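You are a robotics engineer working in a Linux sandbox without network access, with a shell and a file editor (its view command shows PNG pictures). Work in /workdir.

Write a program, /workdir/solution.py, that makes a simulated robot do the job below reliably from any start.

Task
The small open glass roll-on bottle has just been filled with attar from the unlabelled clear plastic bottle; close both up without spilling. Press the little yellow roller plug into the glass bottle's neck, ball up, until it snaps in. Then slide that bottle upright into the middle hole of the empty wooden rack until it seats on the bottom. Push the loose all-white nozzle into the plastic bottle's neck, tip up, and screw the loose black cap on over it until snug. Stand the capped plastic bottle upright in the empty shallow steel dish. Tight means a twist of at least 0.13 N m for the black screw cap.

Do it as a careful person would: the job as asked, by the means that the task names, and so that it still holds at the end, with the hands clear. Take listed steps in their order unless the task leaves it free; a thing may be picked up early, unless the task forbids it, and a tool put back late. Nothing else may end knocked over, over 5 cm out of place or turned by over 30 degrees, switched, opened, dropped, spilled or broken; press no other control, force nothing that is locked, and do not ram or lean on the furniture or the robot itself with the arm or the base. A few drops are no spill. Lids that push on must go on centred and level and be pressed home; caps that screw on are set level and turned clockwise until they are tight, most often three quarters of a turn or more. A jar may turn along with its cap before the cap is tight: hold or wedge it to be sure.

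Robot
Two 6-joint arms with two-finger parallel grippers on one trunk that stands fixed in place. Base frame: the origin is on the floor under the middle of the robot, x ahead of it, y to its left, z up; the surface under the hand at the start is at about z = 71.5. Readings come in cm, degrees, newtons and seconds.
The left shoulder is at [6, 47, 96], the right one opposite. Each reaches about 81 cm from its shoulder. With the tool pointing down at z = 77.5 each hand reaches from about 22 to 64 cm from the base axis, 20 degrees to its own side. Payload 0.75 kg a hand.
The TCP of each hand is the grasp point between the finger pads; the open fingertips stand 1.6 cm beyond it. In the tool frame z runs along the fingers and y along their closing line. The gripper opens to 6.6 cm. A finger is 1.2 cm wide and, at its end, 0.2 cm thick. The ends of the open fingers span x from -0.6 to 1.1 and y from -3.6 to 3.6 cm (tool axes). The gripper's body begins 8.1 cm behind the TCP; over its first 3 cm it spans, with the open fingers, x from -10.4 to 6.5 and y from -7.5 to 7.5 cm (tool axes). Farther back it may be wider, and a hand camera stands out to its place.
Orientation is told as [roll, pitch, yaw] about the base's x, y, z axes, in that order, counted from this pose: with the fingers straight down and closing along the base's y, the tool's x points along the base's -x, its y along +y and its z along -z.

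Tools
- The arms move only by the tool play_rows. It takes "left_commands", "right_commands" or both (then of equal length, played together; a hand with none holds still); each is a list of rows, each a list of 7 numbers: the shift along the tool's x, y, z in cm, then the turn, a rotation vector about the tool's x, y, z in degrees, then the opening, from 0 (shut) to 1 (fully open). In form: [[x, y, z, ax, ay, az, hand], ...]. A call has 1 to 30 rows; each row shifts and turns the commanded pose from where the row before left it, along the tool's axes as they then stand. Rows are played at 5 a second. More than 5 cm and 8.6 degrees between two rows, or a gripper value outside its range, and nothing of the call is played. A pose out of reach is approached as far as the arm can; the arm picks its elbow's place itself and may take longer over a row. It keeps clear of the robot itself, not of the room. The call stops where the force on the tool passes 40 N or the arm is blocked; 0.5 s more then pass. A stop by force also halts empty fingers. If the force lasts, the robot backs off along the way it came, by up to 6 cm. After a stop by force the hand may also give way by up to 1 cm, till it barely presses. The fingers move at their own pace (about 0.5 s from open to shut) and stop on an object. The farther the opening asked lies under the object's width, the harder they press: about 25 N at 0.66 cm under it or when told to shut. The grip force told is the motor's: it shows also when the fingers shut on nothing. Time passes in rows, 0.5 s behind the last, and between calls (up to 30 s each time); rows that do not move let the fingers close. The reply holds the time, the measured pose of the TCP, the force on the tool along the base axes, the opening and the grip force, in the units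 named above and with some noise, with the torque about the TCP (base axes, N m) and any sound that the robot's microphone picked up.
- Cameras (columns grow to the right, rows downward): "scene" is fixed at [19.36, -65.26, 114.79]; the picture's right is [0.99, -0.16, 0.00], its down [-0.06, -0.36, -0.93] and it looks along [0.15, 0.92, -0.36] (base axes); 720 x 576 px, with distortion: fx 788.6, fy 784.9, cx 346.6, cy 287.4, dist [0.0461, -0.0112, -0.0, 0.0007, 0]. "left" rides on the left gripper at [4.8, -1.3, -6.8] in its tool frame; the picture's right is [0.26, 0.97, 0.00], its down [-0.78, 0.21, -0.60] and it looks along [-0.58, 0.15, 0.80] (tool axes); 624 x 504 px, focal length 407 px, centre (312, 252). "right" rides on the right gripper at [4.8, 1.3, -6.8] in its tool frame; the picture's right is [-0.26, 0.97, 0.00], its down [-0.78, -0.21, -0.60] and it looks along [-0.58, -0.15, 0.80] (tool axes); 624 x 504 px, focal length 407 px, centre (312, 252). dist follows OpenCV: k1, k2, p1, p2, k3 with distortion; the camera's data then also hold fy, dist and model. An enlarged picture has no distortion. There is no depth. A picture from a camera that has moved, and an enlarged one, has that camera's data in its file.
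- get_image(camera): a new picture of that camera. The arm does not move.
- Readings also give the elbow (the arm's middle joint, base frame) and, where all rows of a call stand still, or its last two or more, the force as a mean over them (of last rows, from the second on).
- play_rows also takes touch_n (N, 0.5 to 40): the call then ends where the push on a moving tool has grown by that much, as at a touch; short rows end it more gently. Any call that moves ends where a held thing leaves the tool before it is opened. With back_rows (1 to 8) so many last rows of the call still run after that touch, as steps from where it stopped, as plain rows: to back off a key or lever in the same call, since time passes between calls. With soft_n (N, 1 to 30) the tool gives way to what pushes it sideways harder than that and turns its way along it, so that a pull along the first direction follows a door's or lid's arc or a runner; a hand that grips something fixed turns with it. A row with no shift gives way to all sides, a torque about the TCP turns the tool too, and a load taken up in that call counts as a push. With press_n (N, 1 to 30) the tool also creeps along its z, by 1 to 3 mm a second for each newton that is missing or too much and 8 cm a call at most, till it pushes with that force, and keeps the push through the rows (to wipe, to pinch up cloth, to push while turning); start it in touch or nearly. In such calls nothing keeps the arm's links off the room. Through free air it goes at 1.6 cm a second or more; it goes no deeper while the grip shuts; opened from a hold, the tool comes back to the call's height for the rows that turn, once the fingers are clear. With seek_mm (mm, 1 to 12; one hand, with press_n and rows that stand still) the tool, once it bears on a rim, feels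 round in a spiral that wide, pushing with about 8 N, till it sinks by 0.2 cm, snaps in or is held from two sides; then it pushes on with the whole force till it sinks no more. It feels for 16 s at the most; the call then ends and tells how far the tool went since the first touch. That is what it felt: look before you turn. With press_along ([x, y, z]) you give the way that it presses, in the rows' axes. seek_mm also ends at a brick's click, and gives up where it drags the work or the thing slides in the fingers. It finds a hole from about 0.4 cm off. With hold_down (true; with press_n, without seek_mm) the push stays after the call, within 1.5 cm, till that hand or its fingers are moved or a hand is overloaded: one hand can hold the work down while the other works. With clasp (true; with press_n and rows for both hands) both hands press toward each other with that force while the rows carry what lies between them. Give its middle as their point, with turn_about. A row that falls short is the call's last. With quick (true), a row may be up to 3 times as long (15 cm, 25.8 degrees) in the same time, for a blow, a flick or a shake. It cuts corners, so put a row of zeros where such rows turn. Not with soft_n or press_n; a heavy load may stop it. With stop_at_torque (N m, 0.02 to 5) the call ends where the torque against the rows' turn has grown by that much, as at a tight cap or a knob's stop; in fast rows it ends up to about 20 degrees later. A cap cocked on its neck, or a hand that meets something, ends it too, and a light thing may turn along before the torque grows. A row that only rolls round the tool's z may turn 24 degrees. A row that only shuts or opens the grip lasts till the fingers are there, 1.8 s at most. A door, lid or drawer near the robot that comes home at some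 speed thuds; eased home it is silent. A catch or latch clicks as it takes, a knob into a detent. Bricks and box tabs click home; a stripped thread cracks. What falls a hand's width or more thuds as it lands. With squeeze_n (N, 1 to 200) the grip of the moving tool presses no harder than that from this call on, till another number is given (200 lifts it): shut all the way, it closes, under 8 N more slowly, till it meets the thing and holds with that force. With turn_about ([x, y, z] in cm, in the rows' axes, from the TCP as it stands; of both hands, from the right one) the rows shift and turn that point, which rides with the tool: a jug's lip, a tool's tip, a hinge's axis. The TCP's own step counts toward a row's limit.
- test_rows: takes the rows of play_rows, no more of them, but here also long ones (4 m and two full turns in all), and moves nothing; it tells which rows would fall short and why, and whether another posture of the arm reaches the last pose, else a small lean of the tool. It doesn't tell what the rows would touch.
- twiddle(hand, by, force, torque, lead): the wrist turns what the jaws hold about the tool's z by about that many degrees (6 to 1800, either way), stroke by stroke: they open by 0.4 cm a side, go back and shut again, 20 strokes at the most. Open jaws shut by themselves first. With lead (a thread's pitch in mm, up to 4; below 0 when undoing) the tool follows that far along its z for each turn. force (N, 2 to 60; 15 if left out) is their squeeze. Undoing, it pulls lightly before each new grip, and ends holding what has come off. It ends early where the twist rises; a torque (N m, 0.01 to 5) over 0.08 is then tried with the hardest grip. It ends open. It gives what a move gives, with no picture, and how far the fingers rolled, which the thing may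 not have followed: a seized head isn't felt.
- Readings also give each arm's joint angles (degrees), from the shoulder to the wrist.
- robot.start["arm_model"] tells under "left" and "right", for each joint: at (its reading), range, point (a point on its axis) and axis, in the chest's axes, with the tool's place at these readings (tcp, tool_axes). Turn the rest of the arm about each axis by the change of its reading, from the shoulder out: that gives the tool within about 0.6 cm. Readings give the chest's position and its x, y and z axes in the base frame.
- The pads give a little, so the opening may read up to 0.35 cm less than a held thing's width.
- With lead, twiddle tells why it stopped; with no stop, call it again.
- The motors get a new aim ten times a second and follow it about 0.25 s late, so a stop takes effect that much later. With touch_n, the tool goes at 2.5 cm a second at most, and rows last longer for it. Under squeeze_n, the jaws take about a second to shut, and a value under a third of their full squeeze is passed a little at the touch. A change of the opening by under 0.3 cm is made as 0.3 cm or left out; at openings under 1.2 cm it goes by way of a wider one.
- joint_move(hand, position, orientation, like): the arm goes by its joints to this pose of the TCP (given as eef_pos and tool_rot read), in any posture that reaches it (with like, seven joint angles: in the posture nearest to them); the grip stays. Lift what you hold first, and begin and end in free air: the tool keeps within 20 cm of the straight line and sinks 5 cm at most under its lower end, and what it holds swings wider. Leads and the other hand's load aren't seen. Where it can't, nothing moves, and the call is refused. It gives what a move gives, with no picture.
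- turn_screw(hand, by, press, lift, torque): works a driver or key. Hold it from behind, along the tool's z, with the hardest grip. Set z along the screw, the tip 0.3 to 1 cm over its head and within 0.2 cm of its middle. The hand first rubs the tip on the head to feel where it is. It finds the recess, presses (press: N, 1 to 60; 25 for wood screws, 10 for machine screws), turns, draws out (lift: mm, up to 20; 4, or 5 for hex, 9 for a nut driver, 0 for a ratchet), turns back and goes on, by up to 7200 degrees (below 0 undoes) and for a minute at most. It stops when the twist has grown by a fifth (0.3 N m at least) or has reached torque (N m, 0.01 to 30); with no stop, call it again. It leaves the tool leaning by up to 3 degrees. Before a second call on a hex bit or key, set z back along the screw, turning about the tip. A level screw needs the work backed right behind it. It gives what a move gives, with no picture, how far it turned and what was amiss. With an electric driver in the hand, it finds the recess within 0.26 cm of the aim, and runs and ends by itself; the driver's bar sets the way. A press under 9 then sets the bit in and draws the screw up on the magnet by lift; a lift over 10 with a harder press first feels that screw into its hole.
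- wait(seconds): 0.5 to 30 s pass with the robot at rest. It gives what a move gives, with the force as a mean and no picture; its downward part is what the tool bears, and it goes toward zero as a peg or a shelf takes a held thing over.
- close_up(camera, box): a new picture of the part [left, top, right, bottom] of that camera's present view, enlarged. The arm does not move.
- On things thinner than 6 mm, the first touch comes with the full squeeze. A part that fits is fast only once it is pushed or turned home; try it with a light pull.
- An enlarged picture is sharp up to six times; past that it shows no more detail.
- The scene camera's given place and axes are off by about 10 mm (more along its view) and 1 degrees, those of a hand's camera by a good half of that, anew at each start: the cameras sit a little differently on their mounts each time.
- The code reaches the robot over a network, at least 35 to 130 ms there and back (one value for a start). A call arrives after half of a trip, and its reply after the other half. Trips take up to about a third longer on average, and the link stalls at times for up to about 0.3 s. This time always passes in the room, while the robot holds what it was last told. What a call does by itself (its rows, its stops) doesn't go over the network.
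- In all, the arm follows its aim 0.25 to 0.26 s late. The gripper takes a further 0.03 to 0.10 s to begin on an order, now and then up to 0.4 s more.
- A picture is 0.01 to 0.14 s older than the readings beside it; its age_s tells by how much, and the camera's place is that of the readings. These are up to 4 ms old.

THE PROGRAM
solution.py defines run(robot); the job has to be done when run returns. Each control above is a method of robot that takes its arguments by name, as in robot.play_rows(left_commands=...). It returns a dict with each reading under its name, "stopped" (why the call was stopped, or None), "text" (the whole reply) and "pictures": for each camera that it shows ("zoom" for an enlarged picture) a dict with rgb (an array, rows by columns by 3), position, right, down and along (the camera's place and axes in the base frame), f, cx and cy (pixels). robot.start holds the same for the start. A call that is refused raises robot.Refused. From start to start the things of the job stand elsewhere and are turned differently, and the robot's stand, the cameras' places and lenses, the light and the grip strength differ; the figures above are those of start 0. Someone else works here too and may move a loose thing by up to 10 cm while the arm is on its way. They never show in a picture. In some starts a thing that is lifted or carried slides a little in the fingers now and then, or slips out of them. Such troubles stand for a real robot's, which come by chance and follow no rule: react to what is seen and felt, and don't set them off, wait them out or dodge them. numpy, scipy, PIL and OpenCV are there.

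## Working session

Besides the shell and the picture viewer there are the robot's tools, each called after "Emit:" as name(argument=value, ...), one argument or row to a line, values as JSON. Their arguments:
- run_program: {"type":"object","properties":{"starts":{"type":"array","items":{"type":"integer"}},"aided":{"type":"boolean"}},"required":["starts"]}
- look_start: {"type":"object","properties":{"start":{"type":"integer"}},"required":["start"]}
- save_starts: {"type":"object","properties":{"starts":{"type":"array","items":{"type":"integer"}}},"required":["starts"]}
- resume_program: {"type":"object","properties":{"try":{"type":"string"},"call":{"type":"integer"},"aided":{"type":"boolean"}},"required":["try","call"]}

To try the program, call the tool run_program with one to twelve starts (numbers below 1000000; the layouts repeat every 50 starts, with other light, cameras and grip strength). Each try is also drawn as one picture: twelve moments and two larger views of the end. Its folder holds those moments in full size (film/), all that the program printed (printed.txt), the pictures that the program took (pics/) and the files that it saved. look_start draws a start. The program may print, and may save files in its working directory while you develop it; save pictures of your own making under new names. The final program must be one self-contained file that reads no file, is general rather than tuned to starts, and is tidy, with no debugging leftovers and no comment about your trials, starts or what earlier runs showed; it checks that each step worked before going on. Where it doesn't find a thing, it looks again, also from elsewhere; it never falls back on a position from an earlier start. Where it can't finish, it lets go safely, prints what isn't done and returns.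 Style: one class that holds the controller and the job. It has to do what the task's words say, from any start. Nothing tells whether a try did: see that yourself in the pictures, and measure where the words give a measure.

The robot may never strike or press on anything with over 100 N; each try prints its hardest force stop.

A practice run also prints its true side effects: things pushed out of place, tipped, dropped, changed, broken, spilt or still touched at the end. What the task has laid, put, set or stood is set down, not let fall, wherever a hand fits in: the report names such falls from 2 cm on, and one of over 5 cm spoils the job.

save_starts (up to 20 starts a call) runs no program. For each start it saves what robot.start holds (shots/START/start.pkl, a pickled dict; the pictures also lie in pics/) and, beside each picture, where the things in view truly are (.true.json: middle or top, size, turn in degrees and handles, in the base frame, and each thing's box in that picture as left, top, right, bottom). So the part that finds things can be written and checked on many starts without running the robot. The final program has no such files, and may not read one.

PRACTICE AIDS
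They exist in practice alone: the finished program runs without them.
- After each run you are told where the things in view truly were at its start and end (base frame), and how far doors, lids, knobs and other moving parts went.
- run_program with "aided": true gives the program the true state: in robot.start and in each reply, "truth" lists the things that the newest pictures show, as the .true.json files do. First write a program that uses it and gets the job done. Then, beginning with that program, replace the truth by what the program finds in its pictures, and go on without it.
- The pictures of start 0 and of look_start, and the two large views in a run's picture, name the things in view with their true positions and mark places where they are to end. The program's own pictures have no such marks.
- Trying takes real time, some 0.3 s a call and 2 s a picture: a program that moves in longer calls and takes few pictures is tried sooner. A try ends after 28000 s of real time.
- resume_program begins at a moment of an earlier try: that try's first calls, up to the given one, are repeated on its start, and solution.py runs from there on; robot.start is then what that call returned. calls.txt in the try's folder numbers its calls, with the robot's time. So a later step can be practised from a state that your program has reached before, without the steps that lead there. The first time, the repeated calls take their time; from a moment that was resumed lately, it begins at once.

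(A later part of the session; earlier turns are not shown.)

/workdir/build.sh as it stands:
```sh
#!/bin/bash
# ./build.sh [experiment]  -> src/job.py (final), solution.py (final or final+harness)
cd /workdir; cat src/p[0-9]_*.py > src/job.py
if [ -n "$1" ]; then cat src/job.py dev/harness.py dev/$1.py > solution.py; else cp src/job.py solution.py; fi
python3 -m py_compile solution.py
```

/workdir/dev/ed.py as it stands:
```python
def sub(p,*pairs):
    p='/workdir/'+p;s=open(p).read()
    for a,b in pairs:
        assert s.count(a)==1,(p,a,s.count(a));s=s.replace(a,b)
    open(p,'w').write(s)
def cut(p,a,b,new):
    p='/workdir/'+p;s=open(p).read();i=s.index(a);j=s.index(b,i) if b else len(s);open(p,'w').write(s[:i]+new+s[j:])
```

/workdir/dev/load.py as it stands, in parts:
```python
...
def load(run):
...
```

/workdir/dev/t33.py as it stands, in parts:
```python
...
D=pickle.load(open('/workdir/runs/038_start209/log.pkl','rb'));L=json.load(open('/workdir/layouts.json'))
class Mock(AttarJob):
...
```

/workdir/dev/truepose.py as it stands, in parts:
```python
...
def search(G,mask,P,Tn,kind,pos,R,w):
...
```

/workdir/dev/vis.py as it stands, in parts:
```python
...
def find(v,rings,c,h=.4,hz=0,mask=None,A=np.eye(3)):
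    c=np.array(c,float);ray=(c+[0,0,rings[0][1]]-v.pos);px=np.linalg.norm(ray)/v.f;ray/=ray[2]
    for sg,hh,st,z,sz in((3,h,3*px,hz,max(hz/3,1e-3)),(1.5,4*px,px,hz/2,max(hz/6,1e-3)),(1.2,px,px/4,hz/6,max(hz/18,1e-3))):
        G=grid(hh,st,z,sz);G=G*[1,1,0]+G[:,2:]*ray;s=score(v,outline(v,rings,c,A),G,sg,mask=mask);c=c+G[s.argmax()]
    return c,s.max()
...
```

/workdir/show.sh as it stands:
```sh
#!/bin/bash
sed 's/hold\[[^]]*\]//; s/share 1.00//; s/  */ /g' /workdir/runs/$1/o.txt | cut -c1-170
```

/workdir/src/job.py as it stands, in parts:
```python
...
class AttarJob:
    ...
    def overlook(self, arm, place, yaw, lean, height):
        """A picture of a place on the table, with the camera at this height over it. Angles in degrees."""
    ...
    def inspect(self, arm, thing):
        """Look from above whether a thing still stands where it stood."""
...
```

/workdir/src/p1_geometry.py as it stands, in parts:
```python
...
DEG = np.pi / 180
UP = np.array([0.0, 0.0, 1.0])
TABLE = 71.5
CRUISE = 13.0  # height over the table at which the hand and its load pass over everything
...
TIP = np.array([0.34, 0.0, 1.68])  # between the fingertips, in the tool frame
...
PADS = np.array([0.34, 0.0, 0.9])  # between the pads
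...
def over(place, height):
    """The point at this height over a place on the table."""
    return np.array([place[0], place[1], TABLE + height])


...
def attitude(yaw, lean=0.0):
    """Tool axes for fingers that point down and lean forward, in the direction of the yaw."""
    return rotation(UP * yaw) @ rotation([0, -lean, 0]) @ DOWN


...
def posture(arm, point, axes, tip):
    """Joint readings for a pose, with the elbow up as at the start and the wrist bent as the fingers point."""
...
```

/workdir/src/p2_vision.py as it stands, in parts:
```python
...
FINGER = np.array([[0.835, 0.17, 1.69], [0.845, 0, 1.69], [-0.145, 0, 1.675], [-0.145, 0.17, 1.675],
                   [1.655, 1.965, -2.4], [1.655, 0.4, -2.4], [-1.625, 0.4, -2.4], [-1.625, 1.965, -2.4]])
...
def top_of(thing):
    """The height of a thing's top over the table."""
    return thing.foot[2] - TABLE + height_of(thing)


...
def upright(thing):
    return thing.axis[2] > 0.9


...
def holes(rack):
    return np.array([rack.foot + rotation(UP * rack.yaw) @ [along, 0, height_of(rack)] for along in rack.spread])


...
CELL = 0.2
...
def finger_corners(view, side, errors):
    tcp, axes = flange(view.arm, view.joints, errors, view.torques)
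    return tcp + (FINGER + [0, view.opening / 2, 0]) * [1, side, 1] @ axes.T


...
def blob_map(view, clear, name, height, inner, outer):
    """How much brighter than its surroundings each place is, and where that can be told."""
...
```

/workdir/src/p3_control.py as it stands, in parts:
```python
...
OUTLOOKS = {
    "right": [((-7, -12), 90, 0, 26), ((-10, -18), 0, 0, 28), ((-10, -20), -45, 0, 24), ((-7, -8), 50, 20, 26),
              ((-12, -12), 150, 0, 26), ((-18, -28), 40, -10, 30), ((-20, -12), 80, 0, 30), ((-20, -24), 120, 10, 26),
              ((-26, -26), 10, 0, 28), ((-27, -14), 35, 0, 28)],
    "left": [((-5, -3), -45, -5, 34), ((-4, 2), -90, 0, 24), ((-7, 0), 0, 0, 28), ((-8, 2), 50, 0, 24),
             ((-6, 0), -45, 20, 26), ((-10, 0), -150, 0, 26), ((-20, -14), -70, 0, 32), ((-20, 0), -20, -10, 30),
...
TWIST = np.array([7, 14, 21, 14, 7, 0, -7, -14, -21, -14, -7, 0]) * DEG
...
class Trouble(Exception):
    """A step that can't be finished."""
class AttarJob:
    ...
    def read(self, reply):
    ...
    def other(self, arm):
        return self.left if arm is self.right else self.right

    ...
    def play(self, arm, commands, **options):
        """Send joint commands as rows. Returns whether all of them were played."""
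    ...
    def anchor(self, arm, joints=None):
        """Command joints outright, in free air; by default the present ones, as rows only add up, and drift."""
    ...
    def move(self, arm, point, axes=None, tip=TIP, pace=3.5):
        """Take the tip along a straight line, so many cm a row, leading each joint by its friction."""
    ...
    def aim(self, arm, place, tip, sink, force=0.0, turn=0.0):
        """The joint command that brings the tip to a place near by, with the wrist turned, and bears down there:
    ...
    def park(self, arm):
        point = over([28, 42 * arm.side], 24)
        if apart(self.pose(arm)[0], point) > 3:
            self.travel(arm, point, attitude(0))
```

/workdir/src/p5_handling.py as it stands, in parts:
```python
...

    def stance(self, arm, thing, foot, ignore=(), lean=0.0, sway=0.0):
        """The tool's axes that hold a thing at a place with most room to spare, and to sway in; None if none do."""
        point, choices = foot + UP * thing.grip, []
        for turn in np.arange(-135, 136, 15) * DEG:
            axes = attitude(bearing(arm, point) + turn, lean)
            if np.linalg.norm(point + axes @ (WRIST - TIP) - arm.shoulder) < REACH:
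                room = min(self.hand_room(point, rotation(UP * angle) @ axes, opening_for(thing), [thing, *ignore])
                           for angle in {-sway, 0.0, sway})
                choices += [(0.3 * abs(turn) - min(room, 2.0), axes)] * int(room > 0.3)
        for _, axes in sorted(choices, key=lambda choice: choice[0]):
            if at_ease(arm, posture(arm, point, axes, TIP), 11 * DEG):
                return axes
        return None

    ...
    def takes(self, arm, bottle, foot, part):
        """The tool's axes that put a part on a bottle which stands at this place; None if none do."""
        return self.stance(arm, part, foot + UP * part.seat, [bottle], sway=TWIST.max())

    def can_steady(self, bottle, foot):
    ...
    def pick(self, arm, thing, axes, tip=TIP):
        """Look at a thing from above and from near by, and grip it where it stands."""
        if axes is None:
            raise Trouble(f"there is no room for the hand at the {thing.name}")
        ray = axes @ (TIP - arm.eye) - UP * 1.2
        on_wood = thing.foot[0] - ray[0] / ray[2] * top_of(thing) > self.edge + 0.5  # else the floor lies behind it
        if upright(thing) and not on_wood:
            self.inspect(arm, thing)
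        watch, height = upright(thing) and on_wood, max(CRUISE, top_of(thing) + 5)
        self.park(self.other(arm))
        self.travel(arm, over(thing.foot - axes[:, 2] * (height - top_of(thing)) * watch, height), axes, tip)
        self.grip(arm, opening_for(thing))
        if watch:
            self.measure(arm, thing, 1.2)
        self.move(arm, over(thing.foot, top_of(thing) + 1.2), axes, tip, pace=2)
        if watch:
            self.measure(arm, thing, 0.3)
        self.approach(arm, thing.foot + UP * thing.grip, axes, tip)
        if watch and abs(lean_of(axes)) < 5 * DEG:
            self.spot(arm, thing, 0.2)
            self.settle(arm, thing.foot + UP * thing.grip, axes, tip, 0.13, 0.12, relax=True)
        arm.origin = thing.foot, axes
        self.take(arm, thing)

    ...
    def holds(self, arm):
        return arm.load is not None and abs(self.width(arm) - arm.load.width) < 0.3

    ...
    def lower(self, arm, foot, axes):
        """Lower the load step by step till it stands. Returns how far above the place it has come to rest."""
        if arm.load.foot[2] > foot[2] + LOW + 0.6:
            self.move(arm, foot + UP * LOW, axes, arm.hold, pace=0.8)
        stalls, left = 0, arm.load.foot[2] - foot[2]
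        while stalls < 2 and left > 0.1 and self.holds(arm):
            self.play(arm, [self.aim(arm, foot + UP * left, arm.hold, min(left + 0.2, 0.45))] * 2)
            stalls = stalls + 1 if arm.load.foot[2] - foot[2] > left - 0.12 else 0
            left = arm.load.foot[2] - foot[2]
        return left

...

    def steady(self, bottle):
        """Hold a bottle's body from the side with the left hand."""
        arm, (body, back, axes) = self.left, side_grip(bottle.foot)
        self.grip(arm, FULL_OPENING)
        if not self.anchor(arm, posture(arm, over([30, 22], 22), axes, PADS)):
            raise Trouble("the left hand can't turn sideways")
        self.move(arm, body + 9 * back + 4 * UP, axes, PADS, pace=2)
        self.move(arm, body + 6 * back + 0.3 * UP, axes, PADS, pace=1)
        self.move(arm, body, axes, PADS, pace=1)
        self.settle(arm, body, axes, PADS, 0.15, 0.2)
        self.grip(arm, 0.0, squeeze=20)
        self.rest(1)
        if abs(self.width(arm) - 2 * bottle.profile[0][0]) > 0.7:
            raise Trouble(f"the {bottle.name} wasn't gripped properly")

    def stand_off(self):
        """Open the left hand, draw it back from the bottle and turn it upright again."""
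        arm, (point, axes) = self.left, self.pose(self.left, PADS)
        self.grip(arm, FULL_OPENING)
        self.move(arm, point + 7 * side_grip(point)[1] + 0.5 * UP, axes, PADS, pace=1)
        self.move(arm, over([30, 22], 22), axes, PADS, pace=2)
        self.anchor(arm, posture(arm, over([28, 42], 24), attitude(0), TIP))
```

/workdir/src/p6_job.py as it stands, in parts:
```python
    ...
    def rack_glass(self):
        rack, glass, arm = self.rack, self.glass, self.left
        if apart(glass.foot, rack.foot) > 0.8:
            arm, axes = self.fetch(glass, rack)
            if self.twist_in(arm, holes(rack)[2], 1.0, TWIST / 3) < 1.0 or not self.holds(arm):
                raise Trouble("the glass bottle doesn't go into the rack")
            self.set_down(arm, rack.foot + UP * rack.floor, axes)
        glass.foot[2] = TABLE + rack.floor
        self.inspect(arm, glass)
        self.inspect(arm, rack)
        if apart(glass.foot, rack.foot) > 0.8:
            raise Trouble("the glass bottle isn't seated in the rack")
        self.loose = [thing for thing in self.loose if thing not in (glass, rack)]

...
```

View /workdir/m1.png

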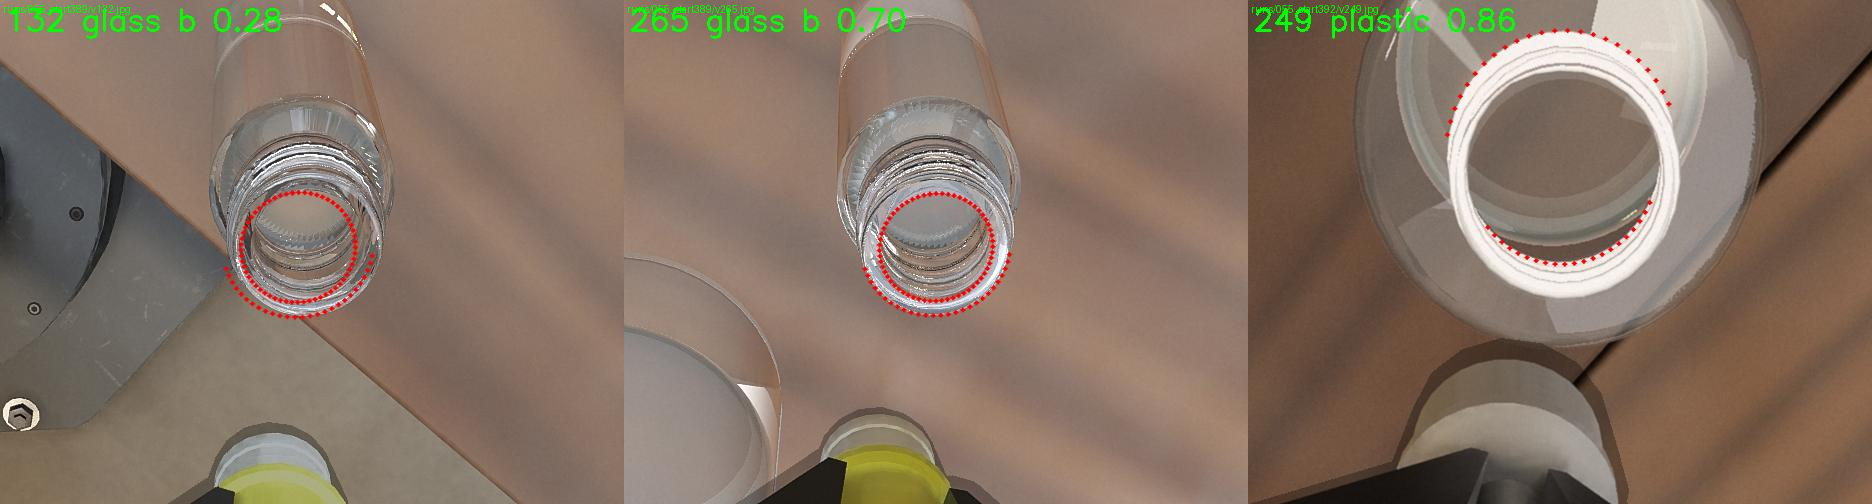

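```bash
cd /workdir && ./show.sh 055_start358 | awk -F'[# ]' '$2>=370 && $2<=386' | grep -v "play roll"; cat > dev/t35.py <<'E'
import re,sys,glob,numpy as np
np.set_printoptions(precision=2,suppress=True,linewidth=200,sign=' ')
def vec(s): return np.array([float(x) for x in s.replace(',',' ').split()])
O=[]
for f in sorted(sum([glob.glob('/workdir/runs/%s_*/o.txt'%n) for n in sys.argv[1:]],[])):
    T=open(f).read();i=T.find('pick left nozzle');T=T[i:];j=T.find('twist_in');H=T[:j+400]
    if 'SLID' in H or 'TROUBLE' in H: continue
    a=np.radians(float(re.search(r'enter \w+ \w+ bottle yaw(-?\d+)',H)[1]));A=np.array([[-np.cos(a),-np.sin(a)],[-np.sin(a),np.cos(a)]]);e=lambda m:A@(vec(m[0])-vec(m[1]))[:2]
    ms=[e(m) for m in re.findall(r'measure nozzle \[([^]]*)\].*nozz\[([^]]*)\]',H)];tk=e(re.findall(r'/take +\[([^]]*)\].*nozz\[([^]]*)\]',H)[0]);b=e(re.findall(r'measure plastic bottle \[([^]]*)\].*plas\[([^]]*)\]',H)[0]);tw=np.mean([e(m) for m in re.findall(r'twist_in \[([^]]*)\].*nozz\[([^]]*)\]',H)[:2]],axis=0)
    O.append([ms[0][0]-ms[-1][0],tk[0]-ms[-1][0],tw[0]-ms[-1][0],b[0]-ms[-1][0]]);print(f[14:26],re.search(r'yaw(-?\d+)',H)[1],np.array(O[-1]),re.search(r'hold\[[^]]*\]',H)[0],re.findall(r'nozz\[[^]]*\]/(\d+)',H)[-2:])
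print(np.mean(O,0))
E
python3 dev/t35.py 055
cat > dev/t36.py <<'E'
from t33 import *
R=sorted({tuple(np.rint(l['rack'][:2]).astype(int)) for l in L.values()});print([tuple(map(int,r)) for r in R])
def full(arm,off,pose):
    out=''
    for rack in R:
        j=Mock(SimpleNamespace(start=D['start']));j.pts=[];v=j.overlook(getattr(j,arm),np.add(rack,off),*pose);seen=blob_map(v,v.clear,'-green',3.1,.4,1.8)[1]
        out+='x' if not j.pts[0][4] else str(int(all(seen[int((rack[1]+s+dy+44)/CELL),int((rack[0]+dx-14)/CELL)] for s in(-7.2,-3.6,0,3.6,7.2) for dx,dy in((1.5,1.5),(-1.5,-1.5),(1.5,-1.5),(-1.5,1.5)))))
    return out
for off,*pose in OUTLOOKS['right'][:5]+[((-2,-2),60,10,30),((-2,0),90,10,32),((-2,0),30,10,32),((0,0),0,10,32),((0,0),45,25,28),((0,0),110,0,34),((0,0),0,0,34)]: print(off,pose,full('right',off,pose))
E
cd dev; python3 t36.py
```

```text
#373 t480 play ease [31.27 -1.05 71.47] plas[31.6, -1.0, 76.1]/1 w2.46 F[10.5, 20.1, 1.4] Mz0.08
#377 t487 REFUSED joint_move it found no way there; nothing moved
#378 t488 play ease [31.23 -1.11 71.45] plas[31.5, -1.1, 76.1]/0 w2.46 F[9.5, 20.1, 1.4] Mz0.04
#380 t491 /release [31.27 -1.68 83.29] w4.44 F[-2.0, -2.1, -9.6] Mz-0.05
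#380 t491 dish_plastic
#380 t491 TROUBLE dish_plastic the left hand can't reach [28.0, 42.0, 96.0] move:708 < travel:784 < park:793 < inspect:913 < fetch:1187 < dish_plastic:1370
#380 t491 clear_hands
#385 t500 survey
055_start356 -44 [-0.06 -0.    0.41  0.33] hold[0.29 0.   2.96] ['1', '0']
055_start357 -50 [ 0.04  0.    0.1   0.01] hold[ 0.33 -0.    3.02] ['1', '0']
055_start358 -41 [-0.05  0.08  0.13  0.  ] hold[0.35 0.   2.97] ['1', '1']
055_start360 -45 [-0.02 -0.01  0.02  0.  ] hold[0.18 0.   3.05] ['1', '2']
055_start361 -45 [-0.04 -0.01  0.11  0.03] hold[0.3  0.   3.04] ['0', '1']
055_start362 -49 [-0.03 -0.02  0.03 -0.04] hold[0.33 0.   3.07] ['1', '1']
055_start363 -55 [ 0.04 -0.13 -0.05  0.12] hold[ 0.29 -0.    3.07] ['1', '6']
055_start389 -41 [ 0.    0.01  0.03  0.06] hold[ 0.25 -0.    3.03] ['1', '1']
055_start392 -54 [ 0.    0.12  0.22  0.09] hold[0.46 0.   3.02] ['1', '0']
055_start396 -41 [-0.04  0.01 -0.05 -0.05] hold[ 0.2  -0.    2.98] ['1', '1']
[-0.01  0.01  0.09  0.06]
[(43, 6), (43, 16), (48, 6), (48, 11), (48, 16), (53, 6), (53, 11), (53, 16), (58, 11)]
(-7, -12) [90, 0, 26] 111111111
(-10, -18) [0, 0, 28] 000000000
(-10, -20) [-45, 0, 24] 000000000
(-7, -8) [50, 20, 26] 000000000
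(-12, -12) [150, 0, 26] 000000000
(-2, -2) [60, 10, 30] 111111111
(-2, 0) [90, 10, 32] 111111111
(-2, 0) [30, 10, 32] 111111111
(0, 0) [0, 10, 32] 000000000
(0, 0) [45, 25, 28] 111111111
(0, 0) [110, 0, 34] 111101000
(0, 0) [0, 0, 34] 000000000
```

```bash
cd /workdir/dev && python3 - <<'E'
from ed import sub, cut
sub('src/p3_control.py',
("""              ((-26, -26), 10, 0, 28), ((-27, -14), 35, 0, 28)],""","""              ((-26, -26), 10, 0, 28), ((-27, -14), 35, 0, 28), ((0, 0), 40, 25, 28), ((-2, 0), 90, 10, 32)],"""))
sub('src/p2_vision.py',("return tcp + (FINGER + [0, view.opening / 2, 0]) * [1, side, 1] @ axes.T","return tcp + ((FINGER + [0, view.opening / 2, 0]) * [1, side, 1]) @ axes.T"))
sub('src/p5_handling.py',
("""    def stance(self, arm, thing, foot, ignore=(), lean=0.0, sway=0.0):
""","""    def on_wood(self, arm, point, axes):
        \"\"\"Whether the camera sees the table, not the floor, behind a point that is just below the fingertips.\"\"\"
        ray = axes @ (TIP - arm.eye) - UP * 1.2
        return point[0] - ray[0] / ray[2] * (point[2] - TABLE) > self.edge + 0.5

    def stance(self, arm, thing, foot, ignore=(), lean=0.0, sway=0.0):
"""),
("""                choices += [(0.3 * abs(turn) - min(room, 2.0), axes)] * int(room > 0.3)
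""","""                cost = 0.3 * abs(turn) - min(room, 2.0) - 1.5 * self.on_wood(arm, point, axes)
                choices += [(cost, axes)] * int(room > 0.3)
"""),
("""        \"\"\"The tool's axes that put a part on a bottle which stands at this place; None if none do.\"\"\"
        return self.stance(arm, part, foot + UP * part.seat, [bottle], sway=TWIST.max())
""","""        \"\"\"The tool's axes that put a part on a bottle at this place, with a good view of it; None if none do.\"\"\"
        axes = self.stance(arm, part, foot + UP * part.seat, [bottle], sway=TWIST.max())
        return axes if axes is not None and self.on_wood(arm, foot + UP * bottle.rim, axes) else None
"""),
("""        ray = axes @ (TIP - arm.eye) - UP * 1.2
        on_wood = thing.foot[0] - ray[0] / ray[2] * top_of(thing) > self.edge + 0.5  # else the floor lies behind it
        if upright(thing) and not on_wood:
            self.inspect(arm, thing)
        watch, height = upright(thing) and on_wood, max(CRUISE, top_of(thing) + 5)
        self.park(self.other(arm))
""","""        watch = upright(thing) and self.on_wood(arm, over(thing.foot, top_of(thing)), axes)
        if upright(thing) and not watch:
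            self.inspect(arm, thing)
        self.park(self.other(arm))
        height = max(CRUISE, top_of(thing) + 5)
"""),
("axes, tip, 0.13, 0.12, relax=True)","axes, tip, 0.13, 0.08, relax=True)"),
("""        while stalls < 2 and left > 0.1 and self.holds(arm):
            self.play(arm, [self.aim(arm, foot + UP * left, arm.hold, min(left + 0.2, 0.45))] * 2)
""","""        while stalls < 2 and left > 0.1 and self.holds(arm):
            self.play(arm, [self.aim(arm, foot + UP * left, arm.hold, min(left + 0.2, 0.45) + 0.35 * stalls)] * 2)
"""),
("""    def steady(self, bottle):
""","""    def swing(self, axes):
        \"\"\"Turn the left hand between upright and sideways, by its joints, somewhere in the open.\"\"\"
        for place in ((30, 22), (28, 32), (32, 40), (24, 26)):
            if self.anchor(self.left, posture(self.left, over(place, 22), axes, PADS)):
                return
        raise Trouble("the left hand can't be turned over")

    def steady(self, bottle):
"""),
("""        if not self.anchor(arm, posture(arm, over([30, 22], 22), axes, PADS)):
            raise Trouble("the left hand can't turn sideways")
""","""        self.swing(axes)
"""),
("""        self.move(arm, over([30, 22], 22), axes, PADS, pace=2)
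        self.anchor(arm, posture(arm, over([28, 42], 24), attitude(0), TIP))
""","""        self.move(arm, over([30, 22], 22), axes, PADS, pace=2)
        self.swing(attitude(-45 * DEG))
"""))
sub('src/p6_job.py',("holes(rack)[2], 1.0, TWIST / 3) < 1.0","holes(rack)[2], 0.6, TWIST / 3) < 0.6"))
E
cd ..; grep -n "def stand_off" -A8 src/p5_handling.py; python3 - <<'E'
import pickle
D=pickle.load(open('/workdir/runs/055_start358/log.pkl','rb'))
for i in (375,376,381,382,383,384):
    n,kw,r=D['log'][i];print(i+1,n,kw if n=='joint_move' else '',r and (r['left_eef_pos'],r['left_joint angles'],r['right_eef_pos']))
E
```

```text
366:    def stand_off(self):
367-        """Open the left hand, draw it back from the bottle and turn it upright again."""
368-        arm, (point, axes) = self.left, self.pose(self.left, PADS)
369-        self.grip(arm, FULL_OPENING)
370-        self.move(arm, point + 7 * side_grip(point)[1] + 0.5 * UP, axes, PADS, pace=1)
371-        self.move(arm, over([30, 22], 22), axes, PADS, pace=2)
372-        self.swing(attitude(-45 * DEG))
376 play_rows  ([29.3, 22.79, 94.37], [10.6, 10.0, 0.0, 140.2, -92.5, -77.7, 30.2], [31.37, -0.61, 82.12])
377 joint_move {'hand': 'left', 'position': [28.803178162028438, 42.04017841366865, 97.94872019706203], 'orientation': [0.5446186990553525, -2.530849105713629, -0.5796666621067023], 'like': [13.185155614447757, -23.24912564507389, 0.0, 128.78121720372567, -1.1307197429070792, 72.16263928048805, 12.9016902113855]} None
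382 play_rows  ([29.9, 29.78, 94.95], [-4.8, 9.1, 0.0, 139.4, -106.1, -85.7, 30.8], [31.37, -0.76, 85.09])
383 play_rows  ([29.17, 22.89, 94.29], [10.4, 10.2, 0.0, 140.5, -92.6, -78.0, 30.2], [31.39, -0.74, 85.18])
384 joint_move {'hand': 'left', 'position': [28.803178162028438, 42.04017841366865, 97.94872019706203], 'orientation': [0.5446186990553525, -2.530849105713629, -0.5796666621067023], 'like': [13.185155614447757, -23.24912564507389, 0.0, 128.78121720372567, -1.1307197429070792, 72.16263928048805, 12.9016902113855]} ([28.58, 42.1, 97.1], [13.2, -22.0, 0.0, 129.4, -1.2, 72.1, 12.6], [31.42, -0.68, 85.34])
385 play_rows  ([28.59, 42.1, 97.14], [13.2, -22.0, 0.0, 129.3, -1.1, 72.1, 12.6], [31.42, -0.71, 86.05])
```

```bash
cd /workdir/dev && python3 - <<'E'
from ed import sub, cut
sub('src/p5_handling.py',("((30, 22), (28, 32), (32, 40), (24, 26))","((28, 32), (28, 42), (30, 22), (24, 28))"),
("self.move(arm, over([30, 22], 22), axes, PADS, pace=2)\n        self.swing(attitude(-45 * DEG))","self.move(arm, over([29, 28], 22), axes, PADS, pace=2)\n        self.swing(attitude(0))"))
E
cd .. && ./build.sh x_a && cd dev && (timeout 570 python3 plan.py > plan_new.txt; grep -c . plan_new.txt; grep TROUBLE plan_new.txt; awk '{print NF}' plan_new.txt | sort -n | uniq -c; grep -E "^(8|39|46|17) " plan_new.txt)
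```

```text
50
      5 7
     32 8
     13 9
8 L[plu] L:gla^25>(58,11) R:pla>(31,0) L[noz] R[cap] R:pla^25>(54,-6) 1s
17 L[plu] L:gla^10>(53,16) L:pla>(32,0) L[noz] R[cap] R:pla^25>(49,-1) 1s
39 L[plu] L:gla^25>(58,11) R:pla>(32,0) L[noz] R[cap] R:pla^25>(54,-6) 1s
46 L[plu] L:gla^25>(58,11) R:pla>(31,0) L[noz] R[cap] R:pla^25>(54,-6) 1s
```

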